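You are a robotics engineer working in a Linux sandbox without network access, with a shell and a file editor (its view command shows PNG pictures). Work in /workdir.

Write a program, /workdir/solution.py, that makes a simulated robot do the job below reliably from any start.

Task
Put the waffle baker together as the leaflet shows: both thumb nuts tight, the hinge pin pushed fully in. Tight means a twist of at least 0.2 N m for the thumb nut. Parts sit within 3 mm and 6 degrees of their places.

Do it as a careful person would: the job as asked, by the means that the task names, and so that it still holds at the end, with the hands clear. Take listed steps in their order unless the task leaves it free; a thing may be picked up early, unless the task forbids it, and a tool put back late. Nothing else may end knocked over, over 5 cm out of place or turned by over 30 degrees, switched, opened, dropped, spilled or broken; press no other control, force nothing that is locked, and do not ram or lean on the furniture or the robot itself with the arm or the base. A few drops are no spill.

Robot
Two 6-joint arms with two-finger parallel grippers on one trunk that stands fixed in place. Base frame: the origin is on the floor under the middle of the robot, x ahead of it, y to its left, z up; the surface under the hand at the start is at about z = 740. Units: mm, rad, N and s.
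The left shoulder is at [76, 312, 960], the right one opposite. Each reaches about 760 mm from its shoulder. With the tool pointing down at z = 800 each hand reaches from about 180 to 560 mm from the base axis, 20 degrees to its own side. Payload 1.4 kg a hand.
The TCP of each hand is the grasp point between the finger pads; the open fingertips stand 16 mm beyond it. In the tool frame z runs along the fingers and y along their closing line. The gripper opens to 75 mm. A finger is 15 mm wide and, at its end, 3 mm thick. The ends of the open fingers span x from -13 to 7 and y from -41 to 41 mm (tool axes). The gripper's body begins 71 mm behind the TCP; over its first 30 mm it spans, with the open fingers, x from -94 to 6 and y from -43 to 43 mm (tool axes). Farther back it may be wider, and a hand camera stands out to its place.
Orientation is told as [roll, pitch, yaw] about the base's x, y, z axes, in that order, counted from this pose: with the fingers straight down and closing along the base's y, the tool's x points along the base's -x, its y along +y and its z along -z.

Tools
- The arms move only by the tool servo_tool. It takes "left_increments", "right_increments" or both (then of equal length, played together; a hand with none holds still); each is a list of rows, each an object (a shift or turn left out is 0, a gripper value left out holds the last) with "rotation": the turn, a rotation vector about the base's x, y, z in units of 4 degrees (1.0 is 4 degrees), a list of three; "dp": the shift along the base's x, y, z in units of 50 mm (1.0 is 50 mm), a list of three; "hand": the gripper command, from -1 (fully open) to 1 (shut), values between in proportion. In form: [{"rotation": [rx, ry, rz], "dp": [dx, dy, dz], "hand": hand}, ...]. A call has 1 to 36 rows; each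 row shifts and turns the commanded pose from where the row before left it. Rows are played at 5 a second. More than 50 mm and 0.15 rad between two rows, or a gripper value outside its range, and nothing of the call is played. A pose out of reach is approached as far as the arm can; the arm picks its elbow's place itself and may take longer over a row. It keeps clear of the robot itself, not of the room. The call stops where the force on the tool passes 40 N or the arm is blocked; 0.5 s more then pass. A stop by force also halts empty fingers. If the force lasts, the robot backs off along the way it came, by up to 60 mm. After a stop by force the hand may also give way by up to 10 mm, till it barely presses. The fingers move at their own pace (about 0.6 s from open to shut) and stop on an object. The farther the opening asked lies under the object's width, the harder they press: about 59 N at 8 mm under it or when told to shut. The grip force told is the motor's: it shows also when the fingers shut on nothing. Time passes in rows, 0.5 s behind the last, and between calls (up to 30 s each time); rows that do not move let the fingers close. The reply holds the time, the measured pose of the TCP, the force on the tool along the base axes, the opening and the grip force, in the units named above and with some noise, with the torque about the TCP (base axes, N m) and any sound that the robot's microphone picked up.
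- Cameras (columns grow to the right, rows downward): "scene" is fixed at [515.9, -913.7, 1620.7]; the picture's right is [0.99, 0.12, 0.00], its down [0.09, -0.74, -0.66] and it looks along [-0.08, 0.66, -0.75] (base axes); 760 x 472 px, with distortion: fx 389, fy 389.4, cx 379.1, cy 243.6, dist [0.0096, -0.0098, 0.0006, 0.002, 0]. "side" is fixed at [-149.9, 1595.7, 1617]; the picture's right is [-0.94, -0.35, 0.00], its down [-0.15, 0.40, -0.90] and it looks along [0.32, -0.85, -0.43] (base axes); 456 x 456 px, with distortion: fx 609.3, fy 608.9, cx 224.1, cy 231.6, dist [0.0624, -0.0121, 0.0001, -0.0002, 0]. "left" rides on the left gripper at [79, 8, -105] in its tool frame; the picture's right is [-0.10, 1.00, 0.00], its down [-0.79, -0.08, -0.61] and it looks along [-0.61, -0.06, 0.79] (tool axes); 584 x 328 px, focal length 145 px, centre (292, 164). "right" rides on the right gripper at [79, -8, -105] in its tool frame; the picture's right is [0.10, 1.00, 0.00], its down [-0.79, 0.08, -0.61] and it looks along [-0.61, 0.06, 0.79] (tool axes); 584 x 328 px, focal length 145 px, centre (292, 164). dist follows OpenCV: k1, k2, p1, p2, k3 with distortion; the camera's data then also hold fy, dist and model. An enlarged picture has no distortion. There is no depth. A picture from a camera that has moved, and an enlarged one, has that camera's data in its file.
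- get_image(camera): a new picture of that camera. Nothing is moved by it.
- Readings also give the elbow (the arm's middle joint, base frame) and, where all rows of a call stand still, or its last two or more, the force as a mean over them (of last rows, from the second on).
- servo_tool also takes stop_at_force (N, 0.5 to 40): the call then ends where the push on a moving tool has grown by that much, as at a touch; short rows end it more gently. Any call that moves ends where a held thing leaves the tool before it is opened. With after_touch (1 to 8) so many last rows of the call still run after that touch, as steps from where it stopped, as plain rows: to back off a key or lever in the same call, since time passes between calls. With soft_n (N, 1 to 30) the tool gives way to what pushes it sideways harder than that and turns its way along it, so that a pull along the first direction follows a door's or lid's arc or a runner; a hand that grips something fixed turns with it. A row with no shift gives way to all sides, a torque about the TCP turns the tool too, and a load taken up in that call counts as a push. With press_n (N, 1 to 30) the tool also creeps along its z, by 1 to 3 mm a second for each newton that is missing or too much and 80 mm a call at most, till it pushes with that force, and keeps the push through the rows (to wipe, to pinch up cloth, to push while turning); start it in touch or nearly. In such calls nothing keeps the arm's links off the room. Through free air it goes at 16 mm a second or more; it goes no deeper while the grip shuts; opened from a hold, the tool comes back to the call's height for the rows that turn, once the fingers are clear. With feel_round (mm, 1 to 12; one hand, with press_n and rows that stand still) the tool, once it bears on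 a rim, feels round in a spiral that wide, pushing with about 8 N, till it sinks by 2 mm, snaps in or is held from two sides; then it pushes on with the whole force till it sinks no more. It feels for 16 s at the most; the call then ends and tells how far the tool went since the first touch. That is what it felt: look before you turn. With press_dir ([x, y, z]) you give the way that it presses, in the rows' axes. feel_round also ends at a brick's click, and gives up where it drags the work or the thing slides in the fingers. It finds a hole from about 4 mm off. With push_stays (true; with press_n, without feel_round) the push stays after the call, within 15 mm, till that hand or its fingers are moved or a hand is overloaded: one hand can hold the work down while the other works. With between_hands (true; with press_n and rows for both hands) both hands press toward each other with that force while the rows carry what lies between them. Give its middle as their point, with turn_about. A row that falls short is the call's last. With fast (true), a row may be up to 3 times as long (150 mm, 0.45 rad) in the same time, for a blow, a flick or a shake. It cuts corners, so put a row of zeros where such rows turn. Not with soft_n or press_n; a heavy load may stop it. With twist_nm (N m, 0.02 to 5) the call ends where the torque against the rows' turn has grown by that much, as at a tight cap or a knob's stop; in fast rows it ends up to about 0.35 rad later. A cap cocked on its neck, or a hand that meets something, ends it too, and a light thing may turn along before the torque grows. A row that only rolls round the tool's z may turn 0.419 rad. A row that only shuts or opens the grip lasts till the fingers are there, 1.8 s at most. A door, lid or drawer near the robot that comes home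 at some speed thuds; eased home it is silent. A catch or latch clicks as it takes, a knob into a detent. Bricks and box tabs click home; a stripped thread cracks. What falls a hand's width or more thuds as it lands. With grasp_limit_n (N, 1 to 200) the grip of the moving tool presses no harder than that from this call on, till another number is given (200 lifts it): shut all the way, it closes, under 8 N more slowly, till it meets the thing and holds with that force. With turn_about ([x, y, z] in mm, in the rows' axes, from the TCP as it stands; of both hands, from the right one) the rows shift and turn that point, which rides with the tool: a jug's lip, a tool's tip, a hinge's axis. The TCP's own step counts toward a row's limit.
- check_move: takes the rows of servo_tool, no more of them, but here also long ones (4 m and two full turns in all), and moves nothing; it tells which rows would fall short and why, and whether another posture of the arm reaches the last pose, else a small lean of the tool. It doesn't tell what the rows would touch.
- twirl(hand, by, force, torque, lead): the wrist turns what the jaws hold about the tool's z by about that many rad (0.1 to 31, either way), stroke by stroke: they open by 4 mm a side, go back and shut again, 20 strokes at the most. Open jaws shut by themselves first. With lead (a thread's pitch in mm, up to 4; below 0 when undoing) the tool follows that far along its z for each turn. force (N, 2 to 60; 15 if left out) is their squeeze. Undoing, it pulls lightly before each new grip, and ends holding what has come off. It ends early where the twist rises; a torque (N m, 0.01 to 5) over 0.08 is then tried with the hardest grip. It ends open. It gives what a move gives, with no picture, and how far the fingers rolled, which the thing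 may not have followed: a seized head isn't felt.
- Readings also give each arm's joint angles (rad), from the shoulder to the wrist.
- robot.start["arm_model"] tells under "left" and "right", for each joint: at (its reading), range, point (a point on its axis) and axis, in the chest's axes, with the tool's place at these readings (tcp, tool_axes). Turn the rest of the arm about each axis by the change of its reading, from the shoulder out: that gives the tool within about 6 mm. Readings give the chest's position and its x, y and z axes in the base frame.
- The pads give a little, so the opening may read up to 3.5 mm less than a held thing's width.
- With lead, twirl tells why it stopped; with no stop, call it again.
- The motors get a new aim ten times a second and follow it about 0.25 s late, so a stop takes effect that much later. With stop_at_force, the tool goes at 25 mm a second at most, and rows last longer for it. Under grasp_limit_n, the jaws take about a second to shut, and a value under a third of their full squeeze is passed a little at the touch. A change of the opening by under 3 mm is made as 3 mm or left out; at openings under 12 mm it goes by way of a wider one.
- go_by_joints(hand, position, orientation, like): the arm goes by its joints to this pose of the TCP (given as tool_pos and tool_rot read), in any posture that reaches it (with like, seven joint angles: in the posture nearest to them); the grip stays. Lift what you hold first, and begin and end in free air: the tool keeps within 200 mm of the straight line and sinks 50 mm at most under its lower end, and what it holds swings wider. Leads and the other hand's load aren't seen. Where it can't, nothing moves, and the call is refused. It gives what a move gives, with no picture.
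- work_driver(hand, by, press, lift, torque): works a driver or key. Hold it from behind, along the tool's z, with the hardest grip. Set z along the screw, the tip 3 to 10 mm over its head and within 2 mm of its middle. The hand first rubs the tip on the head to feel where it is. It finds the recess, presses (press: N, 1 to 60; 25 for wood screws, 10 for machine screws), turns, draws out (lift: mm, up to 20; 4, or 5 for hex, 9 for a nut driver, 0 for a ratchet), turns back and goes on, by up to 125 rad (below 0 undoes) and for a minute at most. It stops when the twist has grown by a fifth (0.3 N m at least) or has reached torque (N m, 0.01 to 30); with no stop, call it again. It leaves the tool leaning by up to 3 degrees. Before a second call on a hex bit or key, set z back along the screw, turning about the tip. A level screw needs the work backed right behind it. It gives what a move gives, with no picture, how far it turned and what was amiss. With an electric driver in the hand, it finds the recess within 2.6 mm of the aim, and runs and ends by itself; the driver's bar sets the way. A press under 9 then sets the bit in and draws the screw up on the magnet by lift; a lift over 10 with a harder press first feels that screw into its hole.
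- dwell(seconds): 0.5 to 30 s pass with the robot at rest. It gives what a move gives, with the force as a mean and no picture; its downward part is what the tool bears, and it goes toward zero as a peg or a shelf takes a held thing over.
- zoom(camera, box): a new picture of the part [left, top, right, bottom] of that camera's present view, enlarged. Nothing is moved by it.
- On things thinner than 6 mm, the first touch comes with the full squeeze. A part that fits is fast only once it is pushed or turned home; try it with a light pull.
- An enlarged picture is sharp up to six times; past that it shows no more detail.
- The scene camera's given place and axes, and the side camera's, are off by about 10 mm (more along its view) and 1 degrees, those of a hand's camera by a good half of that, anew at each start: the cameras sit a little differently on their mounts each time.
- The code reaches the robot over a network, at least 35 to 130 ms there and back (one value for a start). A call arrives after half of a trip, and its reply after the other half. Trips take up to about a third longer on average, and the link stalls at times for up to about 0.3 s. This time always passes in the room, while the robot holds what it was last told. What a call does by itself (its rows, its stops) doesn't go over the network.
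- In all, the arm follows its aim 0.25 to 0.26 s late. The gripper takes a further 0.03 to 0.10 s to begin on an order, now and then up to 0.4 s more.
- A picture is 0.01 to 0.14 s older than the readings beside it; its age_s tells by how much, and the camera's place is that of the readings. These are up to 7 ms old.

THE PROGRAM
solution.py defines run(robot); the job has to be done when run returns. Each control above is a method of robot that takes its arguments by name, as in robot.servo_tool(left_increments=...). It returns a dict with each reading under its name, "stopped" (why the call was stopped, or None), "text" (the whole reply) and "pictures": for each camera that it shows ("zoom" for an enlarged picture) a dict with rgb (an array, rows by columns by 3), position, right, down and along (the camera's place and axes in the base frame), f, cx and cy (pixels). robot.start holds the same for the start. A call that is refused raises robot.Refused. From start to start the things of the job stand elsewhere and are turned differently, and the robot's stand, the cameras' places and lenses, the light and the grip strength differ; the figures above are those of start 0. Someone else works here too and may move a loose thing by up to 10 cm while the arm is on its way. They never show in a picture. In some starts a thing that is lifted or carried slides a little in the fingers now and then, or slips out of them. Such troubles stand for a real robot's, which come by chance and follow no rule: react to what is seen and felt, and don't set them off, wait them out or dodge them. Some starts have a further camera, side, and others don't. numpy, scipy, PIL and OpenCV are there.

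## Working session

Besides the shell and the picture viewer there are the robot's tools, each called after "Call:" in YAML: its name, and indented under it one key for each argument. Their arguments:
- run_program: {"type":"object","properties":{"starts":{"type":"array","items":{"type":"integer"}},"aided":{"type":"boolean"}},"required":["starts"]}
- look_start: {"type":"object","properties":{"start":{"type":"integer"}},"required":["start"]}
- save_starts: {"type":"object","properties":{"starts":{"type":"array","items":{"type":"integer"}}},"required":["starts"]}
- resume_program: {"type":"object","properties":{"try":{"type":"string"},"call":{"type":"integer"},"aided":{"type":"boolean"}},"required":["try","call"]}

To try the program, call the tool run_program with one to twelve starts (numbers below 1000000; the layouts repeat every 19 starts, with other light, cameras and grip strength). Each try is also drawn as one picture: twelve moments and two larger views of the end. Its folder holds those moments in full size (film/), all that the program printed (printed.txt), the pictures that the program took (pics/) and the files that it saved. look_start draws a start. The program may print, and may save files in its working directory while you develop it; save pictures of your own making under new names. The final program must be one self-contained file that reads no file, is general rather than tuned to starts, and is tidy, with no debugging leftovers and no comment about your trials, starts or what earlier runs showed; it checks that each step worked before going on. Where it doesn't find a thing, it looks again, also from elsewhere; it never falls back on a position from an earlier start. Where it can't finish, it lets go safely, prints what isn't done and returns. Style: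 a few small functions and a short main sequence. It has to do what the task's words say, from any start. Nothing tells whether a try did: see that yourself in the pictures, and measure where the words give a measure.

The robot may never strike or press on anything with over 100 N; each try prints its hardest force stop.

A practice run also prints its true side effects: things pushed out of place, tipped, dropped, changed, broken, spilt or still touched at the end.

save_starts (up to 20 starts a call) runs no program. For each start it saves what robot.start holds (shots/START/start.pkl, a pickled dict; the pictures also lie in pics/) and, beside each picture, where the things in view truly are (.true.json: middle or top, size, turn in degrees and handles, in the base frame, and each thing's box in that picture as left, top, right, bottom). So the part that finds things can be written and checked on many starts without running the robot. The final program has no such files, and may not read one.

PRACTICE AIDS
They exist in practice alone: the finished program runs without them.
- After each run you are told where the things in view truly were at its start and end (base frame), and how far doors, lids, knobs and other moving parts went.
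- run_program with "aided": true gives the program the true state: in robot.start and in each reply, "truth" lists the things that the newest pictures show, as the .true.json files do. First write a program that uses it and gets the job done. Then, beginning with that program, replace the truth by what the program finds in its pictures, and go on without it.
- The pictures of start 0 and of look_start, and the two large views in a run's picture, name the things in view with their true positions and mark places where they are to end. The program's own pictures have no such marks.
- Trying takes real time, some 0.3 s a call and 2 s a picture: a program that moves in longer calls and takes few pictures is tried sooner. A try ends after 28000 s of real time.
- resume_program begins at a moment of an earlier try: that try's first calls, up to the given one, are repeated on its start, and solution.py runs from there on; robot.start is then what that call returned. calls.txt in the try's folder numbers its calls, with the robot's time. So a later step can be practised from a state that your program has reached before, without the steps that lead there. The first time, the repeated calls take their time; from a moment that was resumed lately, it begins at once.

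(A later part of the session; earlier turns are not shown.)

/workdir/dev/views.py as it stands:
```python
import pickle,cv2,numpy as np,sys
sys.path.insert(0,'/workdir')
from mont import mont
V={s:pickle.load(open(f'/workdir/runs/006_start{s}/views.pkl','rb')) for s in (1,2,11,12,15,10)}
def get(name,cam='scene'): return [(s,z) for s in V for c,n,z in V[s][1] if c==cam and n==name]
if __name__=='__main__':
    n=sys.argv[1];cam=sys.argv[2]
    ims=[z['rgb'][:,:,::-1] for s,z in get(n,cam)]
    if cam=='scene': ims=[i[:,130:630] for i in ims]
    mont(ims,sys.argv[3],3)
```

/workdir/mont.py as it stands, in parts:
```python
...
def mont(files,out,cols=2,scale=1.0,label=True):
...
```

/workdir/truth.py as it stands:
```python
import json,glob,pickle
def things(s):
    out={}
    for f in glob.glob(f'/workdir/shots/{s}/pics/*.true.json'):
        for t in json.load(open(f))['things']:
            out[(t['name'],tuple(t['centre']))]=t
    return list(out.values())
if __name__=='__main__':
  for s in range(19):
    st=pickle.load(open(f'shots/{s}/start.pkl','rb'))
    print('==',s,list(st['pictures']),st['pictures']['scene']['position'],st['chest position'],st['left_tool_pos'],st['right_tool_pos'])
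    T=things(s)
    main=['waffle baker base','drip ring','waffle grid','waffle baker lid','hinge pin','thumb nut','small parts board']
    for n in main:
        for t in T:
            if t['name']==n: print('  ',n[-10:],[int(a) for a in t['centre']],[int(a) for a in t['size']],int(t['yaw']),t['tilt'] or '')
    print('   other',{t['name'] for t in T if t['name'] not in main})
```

```bash
cd /workdir && python3 truth.py && cat dev/pinplan.py && cat dev/t1.py
```

```text
== 0 ['scene', 'right', 'left', 'side'] [ 515.9 -913.7 1620.7] [-0.1, 0.0, 960.1] [243.1, 481.3, 990.9] [275.7, -439.3, 1013.4]
   baker base [512, -29, 784] [236, 268, 89] -96 
   drip ring [553, 239, 750] [174, 174, 20] 163 
   affle grid [515, -516, 749] [226, 140, 18] 127 
    baker lid [503, -263, 770] [150, 182, 61] -5 
   hinge pin [375, 512, 747] [78, 17, 17] -6 5
   thumb nut [311, 72, 749] [26, 26, 19] 34 
   thumb nut [339, 303, 757] [26, 26, 19] 85 
   arts board [364, 351, 748] [150, 100, 16] -88 
   other {'letter a tile', 'letter l tile', 'letter f tile'}
== 1 ['scene', 'right', 'left', 'side'] [  87.6 -221.2 1893.1] [0.2, 0.1, 959.9] [195.0, 522.6, 967.9] [303.2, -386.6, 961.6]
   baker base [562, 92, 784] [236, 268, 89] -84 
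   drip ring [468, 320, 750] [174, 174, 20] -81 
   affle grid [576, -355, 749] [226, 140, 18] 23 
    baker lid [521, -133, 770] [150, 182, 61] 91 
   hinge pin [534, 486, 747] [78, 17, 17] 115 5
   thumb nut [451, 492, 757] [26, 26, 19] -172 
   thumb nut [299, 570, 749] [26, 26, 19] 100 
   arts board [401, 502, 748] [150, 100, 16] -86 
   other {'letter h tile', 'letter l tile', 'letter f tile'}
== 2 ['scene', 'right', 'left', 'side'] [1247.   894.  1685.6] [-0.1, 0.0, 960.0] [323.2, 227.7, 967.7] [270.9, -39.6, 967.9]
   baker base [501, 76, 784] [236, 268, 89] -89 
   drip ring [471, 313, 750] [174, 174, 20] -89 
   affle grid [666, -379, 749] [226, 140, 18] 93 
    baker lid [547, -153, 770] [150, 182, 61] -93 
   hinge pin [430, 504, 755] [78, 17, 17] -82 5
   thumb nut [199, 314, 749] [26, 26, 19] -15 
   thumb nut [593, 228, 749] [26, 26, 19] -3 
   arts board [449, 503, 748] [150, 100, 16] -98 
   other set()
== 3 ['scene', 'right', 'left', 'side'] [ 124.5 -948.5 1734.1] [-0.0, 0.0, 960.0] [306.6, 249.5, 992.4] [289.2, -424.2, 967.7]
   baker base [536, 68, 784] [236, 268, 89] -80 
   drip ring [385, 305, 750] [174, 174, 20] -84 
   affle grid [495, -383, 749] [226, 140, 18] -177 
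    baker lid [453, -169, 770] [150, 182, 61] -88 
   hinge pin [502, 498, 747] [78, 17, 17] 22 45
   thumb nut [527, 240, 749] [26, 26, 19] 180 
   thumb nut [654, 265, 749] [26, 26, 19] 78 
   arts board [422, 516, 748] [150, 100, 16] -107 
   other {'letter m tile', 'tile holder', 'letter h tile', 'letter a tile', 'letter f tile', 'letter l tile'}
== 4 ['scene', 'right', 'left', 'side'] [-152.2 -741.7 1971.2] [-0.2, -0.1, 959.8] [361.1, 278.3, 968.2] [289.9, -419.3, 991.4]
   baker base [534, 9, 784] [236, 268, 89] -91 
   drip ring [386, 254, 750] [174, 174, 20] -8 
   affle grid [451, -433, 749] [226, 140, 18] -110 
    baker lid [415, -207, 770] [150, 182, 61] -91 
   hinge pin [430, 487, 747] [78, 17, 17] 96 5
   thumb nut [341, 506, 749] [26, 26, 19] 21 
   thumb nut [351, 383, 749] [26, 26, 19] -165 
   arts board [496, 492, 748] [150, 100, 16] -95 
   other {'letter a tile', 'letter h tile', 'letter l tile', 'letter f tile'}
== 5 ['scene', 'right', 'left', 'side'] [-311.3 -665.3 1981.5] [-0.1, 0.0, 959.8] [288.0, 420.6, 966.5] [288.1, -169.4, 994.3]
   baker base [507, -148, 784] [236, 268, 89] -97 
   drip ring [532, 79, 750] [174, 174, 20] -99 
   affle grid [363, -572, 749] [226, 140, 18] -169 
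    baker lid [478, -359, 770] [150, 182, 61] -97 
   hinge pin [601, 252, 747] [78, 17, 17] -92 5
   thumb nut [320, 114, 749] [26, 26, 19] 23 
   thumb nut [347, 181, 749] [26, 26, 19] 8 
   arts board [504, 290, 748] [150, 100, 16] -96 
   other set()
== 6 ['scene', 'right', 'left', 'side'] [  46.5  750.8 1898.3] [-0.1, 0.1, 960.0] [312.7, 118.5, 967.7] [253.8, -472.1, 966.8]
   baker base [521, -85, 784] [236, 268, 89] -94 
   drip ring [487, 142, 750] [174, 174, 20] -93 
   affle grid [421, -554, 749] [226, 140, 18] 160 
    baker lid [437, -314, 770] [150, 182, 61] 89 
   hinge pin [407, 357, 747] [78, 17, 17] -102 5
   thumb nut [283, 258, 749] [26, 26, 19] 17 
   thumb nut [580, 275, 749] [26, 26, 19] -72 
   arts board [473, 337, 748] [150, 100, 16] -93 
   other {'letter l tile', 'letter f tile'}
== 7 ['scene', 'right', 'left', 'side'] [  82.3 -497.4 1667.1] [0.1, -0.2, 959.9] [333.4, 212.5, 967.7] [292.0, -414.0, 966.3]
   baker base [528, 38, 784] [236, 268, 89] -99 
   drip ring [500, 276, 750] [174, 174, 20] -96 
   affle grid [420, -373, 749] [226, 140, 18] 177 
    baker lid [474, -189, 770] [150, 182, 61] -95 
   hinge pin [397, 416, 747] [78, 17, 17] -176 5
   thumb nut [285, 314, 749] [26, 26, 19] -68 
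   thumb nut [638, 445, 749] [26, 26, 19] 152 
   arts board [500, 467, 748] [150, 100, 16] -95 
   other {'letter m tile', 'tile holder', 'letter h tile', 'letter e tile', 'letter a tile', 'letter f tile', 'letter l tile'}
== 8 ['scene', 'right', 'left', 'side'] [  57.6 1128.4 1840.7] [0.1, 0.2, 960.1] [212.6, 510.8, 968.4] [272.4, -18.4, 968.1]
   baker base [527, 68, 784] [236, 268, 89] -95 
   drip ring [520, 316, 750] [174, 174, 20] -96 
   affle grid [577, -454, 749] [226, 140, 18] -166 
    baker lid [434, -173, 770] [150, 182, 61] -76 
   hinge pin [436, 527, 747] [78, 17, 17] -111 5
   thumb nut [675, 468, 749] [26, 26, 19] 106 
   thumb nut [301, 439, 749] [26, 26, 19] 167 
   arts board [531, 506, 748] [150, 100, 16] -97 
   other set()
== 9 ['scene', 'right', 'left', 'side'] [-385.1  761.5 1745.6] [-0.1, 0.1, 960.0] [290.9, 415.1, 1009.8] [283.1, -175.9, 1028.4]
   baker base [507, -142, 784] [236, 268, 89] -105 
   drip ring [511, 97, 750] [174, 174, 20] -96 
   affle grid [504, -612, 749] [226, 140, 18] 171 
    baker lid [418, -377, 770] [150, 182, 61] -92 
   hinge pin [517, 337, 747] [78, 17, 17] -34 5
   thumb nut [649, 172, 749] [26, 26, 19] -88 
   thumb nut [274, 53, 749] [26, 26, 19] -130 
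   arts board [433, 320, 748] [150, 100, 16] -91 
   other set()
== 10 ['scene', 'right', 'left', 'side'] [  58.4 -942.5 1457.6] [0.2, 0.1, 959.8] [307.7, 129.8, 999.1] [302.0, -141.6, 968.0]
   baker base [490, -80, 784] [236, 268, 89] -94 
   drip ring [492, 148, 750] [174, 174, 20] -96 
   affle grid [384, -556, 749] [226, 140, 18] -29 
    baker lid [461, -330, 770] [150, 182, 61] -79 
   hinge pin [401, 420, 753] [78, 17, 17] 11 11
   thumb nut [289, 97, 749] [26, 26, 19] 177 
   thumb nut [644, 124, 749] [26, 26, 19] -162 
   arts board [432, 360, 748] [150, 100, 16] -106 
   other set()
== 11 ['scene', 'right', 'left', 'side'] [1206.7  -98.7 1557.6] [0.1, -0.0, 959.9] [305.7, 251.7, 967.7] [296.2, -403.3, 965.0]
   baker base [503, 35, 784] [236, 268, 89] -89 
   drip ring [421, 274, 750] [174, 174, 20] -78 
   affle grid [452, -448, 749] [226, 140, 18] 72 
    baker lid [486, -211, 770] [150, 182, 61] -88 
   hinge pin [266, 541, 747] [78, 17, 17] -42 5
   thumb nut [363, 554, 757] [26, 26, 19] -105 
   thumb nut [624, 502, 749] [26, 26, 19] -80 
   arts board [358, 488, 748] [150, 100, 16] -84 
   other {'letter m tile', 'tile holder', 'letter h tile', 'letter a tile', 'letter f tile', 'letter l tile'}
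== 12 ['scene', 'right', 'left', 'side'] [ 832.1  627.6 1790.8] [-0.0, 0.1, 960.1] [353.7, 232.4, 967.8] [266.5, -59.4, 967.7]
   baker base [517, 33, 784] [236, 268, 89] -95 
   drip ring [555, 295, 750] [174, 174, 20] -91 
   affle grid [551, -504, 749] [226, 140, 18] 137 
    baker lid [570, -242, 770] [150, 182, 61] -72 
   hinge pin [587, 604, 748] [78, 17, 17] -82 25
   thumb nut [338, 482, 749] [26, 26, 19] -119 
   thumb nut [317, 212, 749] [26, 26, 19] -132 
   arts board [547, 515, 748] [150, 100, 16] -96 
   other set()
== 13 ['scene', 'right', 'left', 'side'] [-162.9 -818.1 1903.3] [-0.0, -0.1, 960.0] [357.2, 299.3, 967.9] [304.9, -381.1, 965.5]
   baker base [540, 107, 784] [236, 268, 89] -81 
   drip ring [370, 328, 750] [174, 174, 20] -170 
   affle grid [559, -398, 749] [226, 140, 18] 131 
    baker lid [537, -123, 770] [150, 182, 61] 102 
   hinge pin [303, 590, 747] [78, 17, 17] -28 5
   thumb nut [288, 461, 749] [26, 26, 19] 143 
   thumb nut [656, 590, 749] [26, 26, 19] -18 
   arts board [423, 526, 748] [150, 100, 16] -84 
   other {'letter l tile', 'letter f tile'}
== 14 ['scene', 'right', 'left', 'side'] [  29.4  878.5 1938.2] [-0.0, 0.1, 959.9] [341.3, 199.3, 967.9] [290.0, -417.0, 966.3]
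   baker base [578, 28, 784] [236, 268, 89] -84 
   drip ring [589, 276, 750] [174, 174, 20] -179 
   affle grid [527, -441, 749] [226, 140, 18] -13 
    baker lid [511, -210, 770] [150, 182, 61] -95 
   hinge pin [369, 399, 747] [78, 17, 17] 165 5
   thumb nut [367, 321, 749] [26, 26, 19] 180 
   thumb nut [240, 462, 749] [26, 26, 19] 169 
   arts board [464, 459, 748] [150, 100, 16] -86 
   other {'letter l tile', 'letter f tile'}
== 15 ['scene', 'right', 'left', 'side'] [ 212.6  564.6 1748. ] [0.1, -0.1, 960.0] [271.9, 449.7, 966.7] [249.4, -474.2, 967.1]
   baker base [590, -26, 784] [236, 268, 89] -87 
   drip ring [534, 213, 750] [174, 174, 20] -92 
   affle grid [427, -489, 749] [226, 140, 18] -126 
    baker lid [562, -266, 770] [150, 182, 61] -93 
   hinge pin [539, 346, 747] [78, 17, 17] -137 90
   thumb nut [651, 504, 749] [26, 26, 19] -135 
   thumb nut [410, 33, 749] [26, 26, 19] 138 
   arts board [451, 403, 748] [150, 100, 16] -91 
   other {'letter l tile', 'letter f tile'}
== 16 ['scene', 'right', 'left', 'side'] [  35.4 -701.6 1618.1] [-0.0, -0.1, 960.0] [320.3, 309.8, 993.4] [301.4, -390.5, 965.2]
   baker base [567, 96, 784] [236, 268, 89] -90 
   drip ring [504, 326, 750] [174, 174, 20] -88 
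   affle grid [575, -422, 749] [226, 140, 18] -63 
    baker lid [525, -146, 770] [150, 182, 61] -83 
   hinge pin [331, 579, 747] [78, 17, 17] 70 90
   thumb nut [664, 328, 749] [26, 26, 19] 88 
   thumb nut [389, 464, 757] [26, 26, 19] -94 
   arts board [383, 523, 748] [150, 100, 16] -114 
   other {'letter l tile', 'letter f tile'}
== 17 ['scene', 'right', 'left', 'side'] [-161.6 1468.  1811.3] [-0.0, 0.2, 959.8] [315.2, 236.8, 1023.3] [289.6, -423.0, 967.6]
   baker base [546, 23, 784] [236, 268, 89] -100 
   drip ring [595, 260, 750] [174, 174, 20] -97 
   affle grid [480, -447, 749] [226, 140, 18] -25 
    baker lid [520, -200, 770] [150, 182, 61] -97 
   hinge pin [479, 532, 747] [78, 17, 17] 123 5
   thumb nut [443, 442, 749] [26, 26, 19] -99 
   thumb nut [417, 339, 749] [26, 26, 19] 139 
   arts board [565, 455, 748] [150, 100, 16] -97 
   other {'letter m tile', 'tile holder', 'letter h tile', 'letter a tile', 'letter f tile', 'letter l tile'}
== 18 ['scene', 'right', 'left', 'side'] [ 229.9 -374.9 1905.5] [-0.0, -0.0, 960.0] [298.2, 149.1, 968.1] [263.2, -456.4, 1013.4]
   baker base [508, -19, 784] [236, 268, 89] -86 
   drip ring [434, 203, 750] [174, 174, 20] -85 
   affle grid [532, -507, 749] [226, 140, 18] -56 
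    baker lid [442, -260, 770] [150, 182, 61] -79 
   hinge pin [290, 219, 747] [78, 17, 17] 70 5
   thumb nut [286, 121, 749] [26, 26, 19] 35 
   thumb nut [560, 363, 749] [26, 26, 19] -104 
   arts board [393, 394, 748] [150, 100, 16] -85 
   other {'letter l tile'}
import sys,pickle;sys.path.insert(0,'/workdir')
exec(open('/workdir/src/00_geometry.py').read()+open('/workdir/src/10_kinematics.py').read())
from truth import things
np.set_printoptions(precision=3,suppress=True,linewidth=170)
s=pickle.load(open('/workdir/shots/0/start.pkl','rb'))
for side,sg in(('left',1),('right',-1)):
    T=pose(Rotation.from_euler('xyz',s[side+'_tool_rot']).as_matrix(),s[side+'_tool_pos'])@DOWN
    root=np.array([60,300*sg,960.]);u=postures(root,T);print(u,s[side+'_joint angles'],gap(T,joint_frames(root,u)[-1]))
u=np.array([.3,.5,1.2,.4,.7,-1.]);print(postures(root,joint_frames(root,u)[-1]))
def hand(w):
    P=[]
    def seg(a,b,n,r=0): P.extend(np.c_[np.linspace(a,b,n),np.full(n,r)])
    for k in(-1,1):
        for a,b in(((7,0,16),(7,2,-60)),((7,3,16),(5,9,-9)),((5,9,-9),(3,28,-46)),((-5,0,13),(-45,2,-36)),((-5,3,13),(-45,18,-36)),((-45,2,-36),(-94,4,-55)),((-45,18,-36),(-94,28,-55)),((3,28,-46),(-94,28,-62)),((7,0,16),(-5,0,13))):
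            seg([a[0],k*(a[1]+w/2),a[2]],[b[0],k*(b[1]+w/2),b[2]],6)
        for z in(-71,-101): seg([-94,43*k,z],[6,43*k,z],6)
    for x in(-94,6): seg([x,-43,-71],[x,43,-71],5)
    seg([-44,0,-110],[-44,0,-240],5,38);seg([-10,0,-140],[88,0,-116],4,8);seg([88,-8,-116],[88,-8,-116],1,20)
    return np.array(P)
def box(P,lo,hi):
    d=np.maximum(np.array(lo)-P,P-np.array(hi));return norm(np.maximum(d,0),axis=-1)+np.minimum(d.max(-1),0)
def cyl(P,c,r,h):
    d=np.stack([norm(P[...,:2]-c,axis=-1)-r,P[...,2]-h],-1);return norm(np.maximum(d,0),axis=-1)+np.minimum(d.max(-1),0)
def clear(P):
    return np.min([box(P,[-150,-118,0],[118,118,22]),cyl(P,[0,0],75,86),cyl(P,[0,0],60,96),box(P,[-40,-9,60],[49,9,124]),cyl(P,[0,100],14,80),cyl(P,[0,-100],14,80),box(P,[89,-27,0],[110,34,89]),(138-P[...,0])*.94+P[...,2]*.34],0)
H=hand(17)
for lay in range(19):
    t=[a for a in things(lay) if a['name']=='waffle baker base'][0]
    B=pose(at=[*t['centre'][:2],740])@turn(Z,(t['yaw']+90)*DEG)@shift(16)
    rows=[]
    for al in range(0,91,10):
        ok=[]
        for ps in range(-30,121,5):
            c=99;jr=9
            for d in(30,65):
                G=shift(97,-27-13-d,78.3)@turn(Y,-ps*DEG)@turn(Z,np.pi/2)@turn(Y,-al*DEG)@DOWN@shift(z=-7)
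                c=min(c,(clear(apply(G,H[:,:3]))-H[:,3]).min());jr=min(jr,joint_room(postures(root,B@G)))
            if c>4 and jr>.05: ok.append(ps)
        rows.append(f'{al}:{ok[0]}..{ok[-1]}' if ok else f'{al}:-')
    print(lay,' '.join(rows))
def run(robot):
    L=Arm(robot,'left');R=Arm(robot,'right');s=robot.start
    out=[];pic=s['pictures']['scene']
    p=np.array([400,-250,950.])
    for roll,hand in((0,-1),(0,1),(90,-1),(90,1)):
        R.go(p,Rz(roll)@DOWN,hand=hand,it=2,still=3)
        out.append((R.p,R.R,zoom_at(robot,'scene',pic,p+[0,0,90],85)))
    for hand in(-1,1):
        R.go([400,-50,930.],Rz(0)@DOWN,hand=hand,it=2,still=3)
        L.go([400,110,1000.],Rz(-90)@Ry(-55)@DOWN,it=2)
        pic=robot.get_image(camera='left')['pictures']['left']
        out.append((R.p,R.R,pic))
        out.append((R.p,R.R,zoom_at(robot,'left',pic,R.p+[0,0,20],40)))
    pickle.dump(out,open('views.pkl','wb'))
```

View /workdir/start0/pics/000_scene.png

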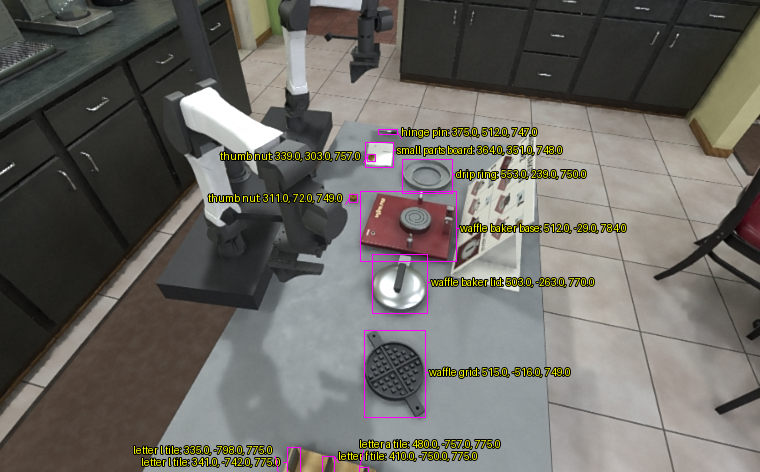

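```bash
cd /workdir && ls -t v | head -50 && cat mont.py && cat dev/shapefit.py && cat dev/fingfit.py | head -60
```

```text
a.png
e10.png
e12.png
e2.png
e.png
d.png
c.png
b.png
m18.png
m12.png
m6.png
m0.png
import cv2,numpy as np,sys
def mont(files,out,cols=2,scale=1.0,label=True):
    ims=[cv2.imread(f) if isinstance(f,str) else f for f in files]
    if scale!=1: ims=[cv2.resize(i,None,fx=scale,fy=scale,interpolation=cv2.INTER_AREA if scale<1 else cv2.INTER_CUBIC) for i in ims]
    W=max(i.shape[1] for i in ims);H=max(i.shape[0] for i in ims)
    rows=(len(ims)+cols-1)//cols
    M=np.zeros((H*rows,W*cols,3),np.uint8)
    for j,i in enumerate(ims):
        if i.ndim==2: i=cv2.cvtColor(i,cv2.COLOR_GRAY2BGR)
        y,x=(j//cols)*H,(j%cols)*W
        M[y:y+i.shape[0],x:x+i.shape[1]]=i
        if label and isinstance(files[j],str): cv2.putText(M,files[j].split('/')[-1][:-4],(x+3,y+14),0,.45,(0,255,255),1)
    cv2.imwrite(out,M)
if __name__=='__main__':
    mont(sys.argv[4:],sys.argv[1],int(sys.argv[2]),float(sys.argv[3]))
import sys;sys.path.insert(0,'/workdir/dev')
from edge0 import *
from views import *
np.set_printoptions(precision=2,suppress=True,linewidth=170)
def base(p):
    s=Shape();g=type('o',(),p)
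    s.box([g.xf,-118,g.zb],[g.xf+268,118,g.zp],(40,40,0),r=g.rp)
    s.rod([0,0,0],g.rh,g.zp,g.zc,5,(40,60));s.rod([0,0,0],g.rt,g.zc,g.zheat,0,(0,60))
    for y in(-g.sy,g.sy):
        s.rod([0,y,0],g.rs,g.zp,g.zs,6,(16,20));s.rod([0,y,0],g.rst,g.zs,g.zt,6,(0,0));s.circle([0,y,g.zt],g.rst-.7,8)
    s.box([g.x0,-g.b,g.zp],[g.x1,-g.a,89],(8,5,12));s.box([g.x0,g.a,g.zp],[g.x1,g.b2,89],(8,5,12))
    for y in(-g.b,-g.a,g.a): s.circle([g.xh,y,g.zh],g.rhole,16,1)
    return s.done()
Pb=dict(xh=97,xf=-150,zb=4,zp=22,rp=5,rh=50,zc=46,rt=46,zheat=50,sy=100,rs=8,zs=50,rst=3,zt=74,x0=89.3,x1=110,a=17,b=26.5,b2=33.5,zh=78,rhole=4.8)
def lid(p):
    s=Shape();g=type('o',(),p)
    s.rod([0,0,0],g.r,g.zb,g.zr,4,(80,80));s.rod([0,0,0],60,g.zr,28,0);s.rod([0,0,0],40,g.zr,35,0)
    s.box([g.x0,-g.w,g.z0],[g.x1,g.w,g.z1],(8,10,8));s.box([70,-g.w,g.z0+2],[g.x0,g.w,g.z1],(5,0,0))
    for y in(-g.w,g.w): s.circle([(g.x0+g.x1)/2,y,g.zh],g.rhole,16,1)
    s.box([g.h0,-g.hw,g.hz0],[g.hl,g.hw,g.hz1],(20,6,4),r=g.hr)
    return s.done()
Pl=dict(r=75,zb=0,zr=16,x0=87,x1=107,w=15,z0=6,z1=25,zh=15,rhole=5.5,hl=48,h0=-40,hw=9,hz0=47,hz1=61,hr=3)
def grid(p):
    s=Shape();g=type('o',(),p)
    s.rod([0,0,0],g.r,0,g.zt,4,(0,80),bore=g.ri);s.rod([0,0,0],g.r,0,g.zf,0,(80,0))
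    for k in(-1,1):
        y=sorted([k*69,k*g.ye]);s.box([-g.w,y[0],g.z0],[g.w,y[1],g.ze],(8,10,3));s.circle([0,k*g.hy,g.ze],g.rhole,16)
    s.box([-g.rib,-65,g.zf],[g.rib,65,g.zrib],(0,24,0));s.box([-65,-g.rib,g.zf],[65,g.rib,g.zrib],(24,0,0))
    for i in range(4):
        for j in range(4):
            if (i,j) in((3,1),(1,3),(2,2),(3,2),(2,3),(3,3)): continue
            for a in(-1,1):
                for b in(-1,1):
                    x,y=a*(g.p0+i*g.pp),b*(g.p0+j*g.pp);s.box([x-g.pw,y-g.pw,g.zpeg-.01],[x+g.pw,y+g.pw,g.zpeg],(2,2,0))
    return s.done()
Pg=dict(r=70,ri=66,zt=18,zf=9,ye=113,w=13,z0=0,ze=10,hy=100,rhole=4,rib=2,zrib=17,p0=12,pp=15,pw=3.5,zpeg=17)
def ring(p):
    s=Shape();g=type('o',(),p)
    s.rod([0,0,0],g.r,0,g.zt,4,(0,80),bore=g.r2);s.circle([0,0,0],g.r,80);s.rod([0,0,0],g.r2+1,0,g.zf,0,bore=g.r4);s.circle([0,0,g.zf],g.r2,60)
    s.rod([0,0,0],g.r3,0,g.zi,0,(0,80),bore=g.r4);s.circle([0,0,0],g.r4,60);s.circle([0,0,g.zf],g.r3,60)
    return s.done()
Pr=dict(r=87,r2=84.5,zt=20,zf=2.5,r3=53,r4=50.5,zi=12)
def fit(build,par,views,Ts,grp=None,show=None,fixed=(),Rs=(10,8,6,4,3,3,2.5,2.5),out='/workdir/v/a.png',cols=3,full=False):
    par=dict(par);keys=[k for k in par if k not in fixed];Ts=list(Ts);p0=dict(par);grp=grp or list(range(len(views)))
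    for R in Rs:
        sh=build(par);alt=[build({**par,k:par[k]+.01}) for k in keys]
        J=[];r=[]
        for i,pic in zip(grp,views):
            T=Ts[i]
            img=cv2.GaussianBlur(pic['rgb'].astype('f4'),(0,0),.7)
            uv,n,vis=samples(sh,pic,T);d,ok=find(img,uv,n,R);m=vis&ok
            eye=inv(T)[:3,3];P=sh.outline(eye)[0]
            j=np.zeros((len(uv),len(keys)+6*len(Ts)))
            for k,a in enumerate(alt): j[:,k]=((proj(pic,apply(T,a.outline(eye)[0]))-uv)*n).sum(1)/.01
            for k in range(6):
                e=np.zeros(6);e[k]=.01
                j[:,len(keys)+6*i+k]=((proj(pic,apply(T@frame(rv(e[3:]/100),e[:3]),P))-uv)*n).sum(1)/.01
            J.append(j[m]);r.append(d[m])
        J=np.vstack(J);r=np.concatenate(r);x=np.zeros(J.shape[1])
        lam=np.r_[np.full(len(keys),.5),np.tile([.01,.01,.01,1,1,.1],len(Ts))]
        for it in range(8):
            w=1/(1+((r-J@x)/(R*.25))**2)**2 if it else np.ones(len(r))
            x=np.linalg.solve(J.T@(J*w[:,None])+np.diag(lam),J.T@(w*r))
        for k,v in zip(keys,x): par[k]+=v
        Ts=[T@frame(rv(e[3:]/100),e[:3]) for T,e in zip(Ts,x[len(keys):].reshape(-1,6))]
    print({k:round(float(v),2) for k,v in par.items()},np.median(np.abs(r)))
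    sh=build(par);ims=[draw(sh,p,Ts[i]) for p,i in zip(views,grp)];ims=[ims[i] for i in show] if show else ims
    mont([i if full else i[:,130:630] for i in ims],out,cols)
    return par,Ts
def init(n): return pickle.load(open(f'/workdir/dev/init_{n}.pkl','rb'))
def nut(p):
    s=Shape();g=type('o',(),p)
    s.rod([0,0,0],g.r,g.z0,g.z1,6,(30,30));s.rod([0,0,0],g.rb,0,g.z0,3,(20,0));s.circle([0,0,g.z1],g.rhole,16)
    return s.done()
def pin(p):
    s=Shape();g=type('o',(),p)
    s.rod([0,0,0],g.r,-g.lh,0,10,(20,20),axis=0);s.rod([0,0,0],g.rs,0,g.ls,20,(0,0),axis=0);s.circle([g.lt,0,0],g.rt,8,0)
    return s.done()
def truthT(name,Ts,z=740):
    # carry the camera correction found at the base over to another thing
    out=[]
    for (s,pic),T in zip(get(name),Ts):
        b=[a for a in V[s][0] if a['name']=='waffle baker base'][0];t=[a for a in V[s][0] if a['name']==name][0]
        Wb=frame(rv([0,0,np.radians(b['yaw']+90)]),[*b['centre'][:2],740])@frame(p=[16,0,0])
        Tc=inv(camT(pic));d=(T@inv(Wb))@np.r_[b['centre'],1]-Tc@np.r_[b['centre'],1]
        Tc=frame(p=d[:3])@Tc
        out.append(Tc@frame(rv([0,0,np.radians(t['yaw'])]),[*t['centre'][:2],t['centre'][2]-t['size'][2]/2 if z else t['centre'][2]]))
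    return out
if __name__=='__main__':
    Ts=init('base');vs=[z for s,z in get('posts')]
    vs+=[z for n in('base','studL','studR') for s,z in get(n)]
    p,Tb=fit(base,Pb,vs,Ts,list(range(6))*4,[1,2,5],fixed=('sy','zheat'),out='/workdir/v/a.png',Rs=(4,3,3,2.5,2.5,2,2))
    T=[t@frame(p=[-4,0,0]) for t in init('waffle baker lid')]
    fit(lid,dict(Pl,zr=21,w=16,hz0=46,hr=2.5,z0=5,rhole=4.7),[z for s,z in get('waffle baker lid')],T,show=[1,4,5],fixed=('r','zh'),out='/workdir/v/b.png',Rs=(6,4,3,3,2.5,2.5,2,2))
    fit(grid,dict(Pg,z0=2,ze=11.5,pw=3.7,zpeg=15.6,zrib=16.2,ri=66.5),[z for s,z in get('waffle grid')],[t@frame(p=[0,0,0]) for t in init('waffle grid')],show=[1,2,4],fixed=('hy','zf','zt'),out='/workdir/v/c.png',Rs=(4,3,3,2.5,2.5,2,2,2))
    vs=[z for s,z in get('drip ring')]
    def ring0(p):
        s=Shape();s.circle([0,0,20],87,80);s.circle([0,0,11],51.1,60);return s.done()
    p,T=fit(ring0,{},vs,truthT('drip ring',Tb),Rs=(25,20,15,10,6,5,4,3,3,2.5,2.5,2,2),out='/workdir/v/d.png')
    fit(ring,dict(Pr,zi=11,r4=51.1,r3=54,r2=84),vs,T,show=[1,3,5],fixed=('r','zt'),out='/workdir/v/d.png',Rs=(4,3,3,2.5,2.5,2,2))
import sys;sys.path.insert(0,'/workdir/dev')
from errfit import *
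from scipy.optimize import least_squares
F={}
for st in (2,12,10):
    s,out=pickle.load(open(f'/workdir/runs/007_start{st}/views.pkl','rb'))
    for o in out:
        if o['kind']=='fing': F.setdefault((st,o['side']),[]).append((o['pics'][0],inv(camT(o['pics'][0]))@tool(o['r'],o['side']),o['r'][o['side']+'_width']))
v=F[2,'left']
picks={'A':[(0,-1,197,73),(0,1,359,60),(1,-1,822,68),(1,1,904,62)],
'B':[(0,-1,203,106),(0,1,357,92),(1,-1,826,100),(1,1,903,94)],
'A2':[(0,-1,192,73),(0,1,364,59),(1,-1,816,68),(1,1,909,61)],
'E':[(0,-1,166,119),(0,1,393,104),(1,-1,794,114),(1,1,933,104)],
'F':[(0,-1,80,200),(0,1,500,185),(1,-1,720,197),(1,1,1020,187)],
'G':[(0,-1,53,234),(0,1,531,218),(1,-1,700,231),(1,1,1041,221)],
'D':[(0,-1,117,236),(0,1,449,224),(1,-1,778,231),(1,1,958,226)],
'C':[(0,-1,201,277),(1,-1,826,272)]}
keys=list(picks)
def res(x):
    r=[]
    for k,P in zip(keys,x[3:].reshape(-1,3)):
        for i,sg,u,vv in picks[k]:
            pic,T,w=v[i];r+=list(proj(pic,apply(T,[x[:3]+[P[0],sg*(P[1]+w/2),P[2]]]))[0]-[u-584*i,vv])
    return np.r_[r,(x[3:6]-[7,0,16])*[10,1,10]]
o=least_squares(res,np.r_[0,0,0,np.tile([0,3,-10],len(keys))],loss='soft_l1')
print(o.x[:3],np.abs(o.fun).max());[print(k,p) for k,p in zip(keys,o.x[3:].reshape(-1,3))]
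```

```bash
cd /workdir && cat dev/views.py && cat dev/errfit.py && python3 -c "
import pickle,sys
from mont import mont
s,out=pickle.load(open('runs/007_start2/views.pkl','rb'))
print([(o['kind'],o['side'],len(o['pics'])) for o in out])
f=[o['pics'][0]['rgb'][:,:,::-1] for o in out if o['kind']=='fing' and o['side']=='left']
b=[o for o in out if o['kind']=='base']
print([(o['pics'][0]['f'],o['pics'][0]['cx'],o['pics'][0]['cy']) for o in out if o['kind']=='fing'])
mont(f+[p['rgb'][:,:,::-1] for p in b[0]['pics']]+[b[3]['pics'][0]['rgb'][:,:,::-1]],'v/a.png',2)
"
```

```text
import pickle,cv2,numpy as np,sys
sys.path.insert(0,'/workdir')
from mont import mont
V={s:pickle.load(open(f'/workdir/runs/006_start{s}/views.pkl','rb')) for s in (1,2,11,12,15,10)}
def get(name,cam='scene'): return [(s,z) for s in V for c,n,z in V[s][1] if c==cam and n==name]
if __name__=='__main__':
    n=sys.argv[1];cam=sys.argv[2]
    ims=[z['rgb'][:,:,::-1] for s,z in get(n,cam)]
    if cam=='scene': ims=[i[:,130:630] for i in ims]
    mont(ims,sys.argv[3],3)
import sys;sys.path.insert(0,'/workdir/dev');sys.path.insert(0,'/workdir')
from edge0 import *
import pickle
from mont import mont
np.set_printoptions(precision=2,suppress=True,linewidth=170)
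DOWN=np.diag([-1.,1.,-1.])
def base():
    s=Shape()
    s.box([-150,-118,4],[118,118,22],(40,40,0),r=5.5)
    s.rod([0,0,0],50,22,46,4,(30,50));s.rod([0,0,0],46,46,50,0,(0,50))
    for y in(-100,100):
        s.rod([0,y,0],8,22,50,6,(0,12));s.rod([0,y,0],2.8,50,74,6)
    s.box([89.5,-26.9,22],[110.1,-17.2,89],(4,2,10));s.box([89.5,17.2,22],[110.1,33.6,89],(4,3,10))
    return s.done()
B=base()
def tool(r,side): return frame(Ro.from_euler('xyz',r[side+'_tool_rot']).as_matrix()@DOWN,r[side+'_tool_pos'])
GM=np.zeros((328,584),'u1');cv2.fillPoly(GM,[np.array([[250,143],[262,150],[262,245],[326,245],[326,143],[340,143],[430,225],[430,328],[175,328],[175,225]])],1)
def gm(side,uv):
    u=uv[:,0] if side=='left' else 584-uv[:,0]
    return GM[np.clip(uv[:,1],0,327).astype(int),np.clip(u,0,583).astype(int)]>0
def icp(pic,side,T,Rs):
    img=cv2.GaussianBlur(pic['rgb'].astype('f4'),(0,0),.6)
    for R in Rs:
        uv,n,vis=samples(B,pic,T);vis&=~gm(side,uv);d,ok=find(img,uv,n,R);m=vis&ok
        P=B.outline(inv(T)[:3,3])[0]
        J=np.array([((proj(pic,apply(T@frame(rv(e[3:]/100),e[:3]),P))-uv)*n).sum(1)/.01 for e in np.eye(6)*.01]).T[m];r=d[m];x=np.zeros(6)
        for it in range(6):
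            w=1/(1+((r-J@x)/(R*.3))**2)**2 if it else np.ones(len(r))
            x=np.linalg.solve(J.T@(J*w[:,None])+np.eye(6)*.1,J.T@(w*r))
        T=T@frame(rv(x[3:]/100),x[:3])
    return T,(np.abs(r-J@x)<.5).sum()/vis.sum()
if __name__=='__main__':
  rng=np.random.default_rng(0);D={}
  for st in(2,12,10):
    s,out=pickle.load(open(f'/workdir/runs/007_start{st}/views.pkl','rb'))
    t=[a for a in s['truth'] if a['name']=='waffle baker base'][0]
    Wb=frame(rv([0,0,np.radians(t['yaw']+90)]),[*t['centre'][:2],740])@frame(p=[16,0,0]);ims=[];D[st]=[]
    for o in out:
        if o['kind']!='base': continue
        pic=o['pics'][0];Tt=tool(o['r'],o['side']);M=inv(Tt)@camT(pic);best=(None,0)
        for k in range(30):
            E=frame(rv(rng.normal(size=3)*.04*(k>0)),rng.normal(size=3)*6*(k>0))
            T,sc=icp(pic,o['side'],inv(Tt@E@M)@Wb,(10,8,6,4,3,2,2))
            if sc>best[1]: best=(T,sc)
        T=best[0];Tr=Wb@inv(T)@inv(M);E=inv(Tt)@Tr
        print(st,o['side'][0],'%.2f'%best[1],'tool: dp',E[:3,3].round(1),'dr',np.degrees(Ro.from_matrix(E[:3,:3]).as_rotvec()).round(1),'q',np.array(o['r'][o['side']+'_joint angles'])[[0,1,3,4,5,6]]) if st==2 else 0
        D[st].append((o['side'],o['r'],M,Tr,best[1]))
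        ims.append(draw(B,pic,T)[:,100:484])
    mont(ims[::4],f'/workdir/v/e{st}.png',4)
  pickle.dump(D,open('/workdir/dev/err.pkl','wb'))
[('fing', 'left', 1), ('fing', 'left', 1), ('fing', 'left', 1), ('base', 'left', 1), ('base', 'left', 1), ('base', 'left', 1), ('base', 'left', 1), ('base', 'left', 1), ('base', 'left', 1), ('base', 'left', 1), ('base', 'left', 1), ('base', 'left', 1), ('base', 'left', 1), ('base', 'left', 1), ('base', 'left', 1), ('base', 'left', 1), ('base', 'left', 1), ('base', 'left', 1), ('base', 'left', 1), ('fing', 'right', 1), ('fing', 'right', 1), ('fing', 'right', 1), ('base', 'right', 1), ('base', 'right', 1), ('base', 'right', 1), ('base', 'right', 1), ('base', 'right', 1), ('base', 'right', 1), ('base', 'right', 1), ('base', 'right', 1), ('base', 'right', 1), ('base', 'right', 1), ('base', 'right', 1), ('base', 'right', 1), ('base', 'right', 1), ('base', 'right', 1), ('base', 'right', 1), ('base', 'right', 1)]
[(298.1, 275.6, 90.2), (298.1, 275.6, 90.2), (298.1, 275.6, 90.2), (298.1, 275.6, 90.2), (298.1, 275.6, 90.2), (298.1, 275.6, 90.2)]
```

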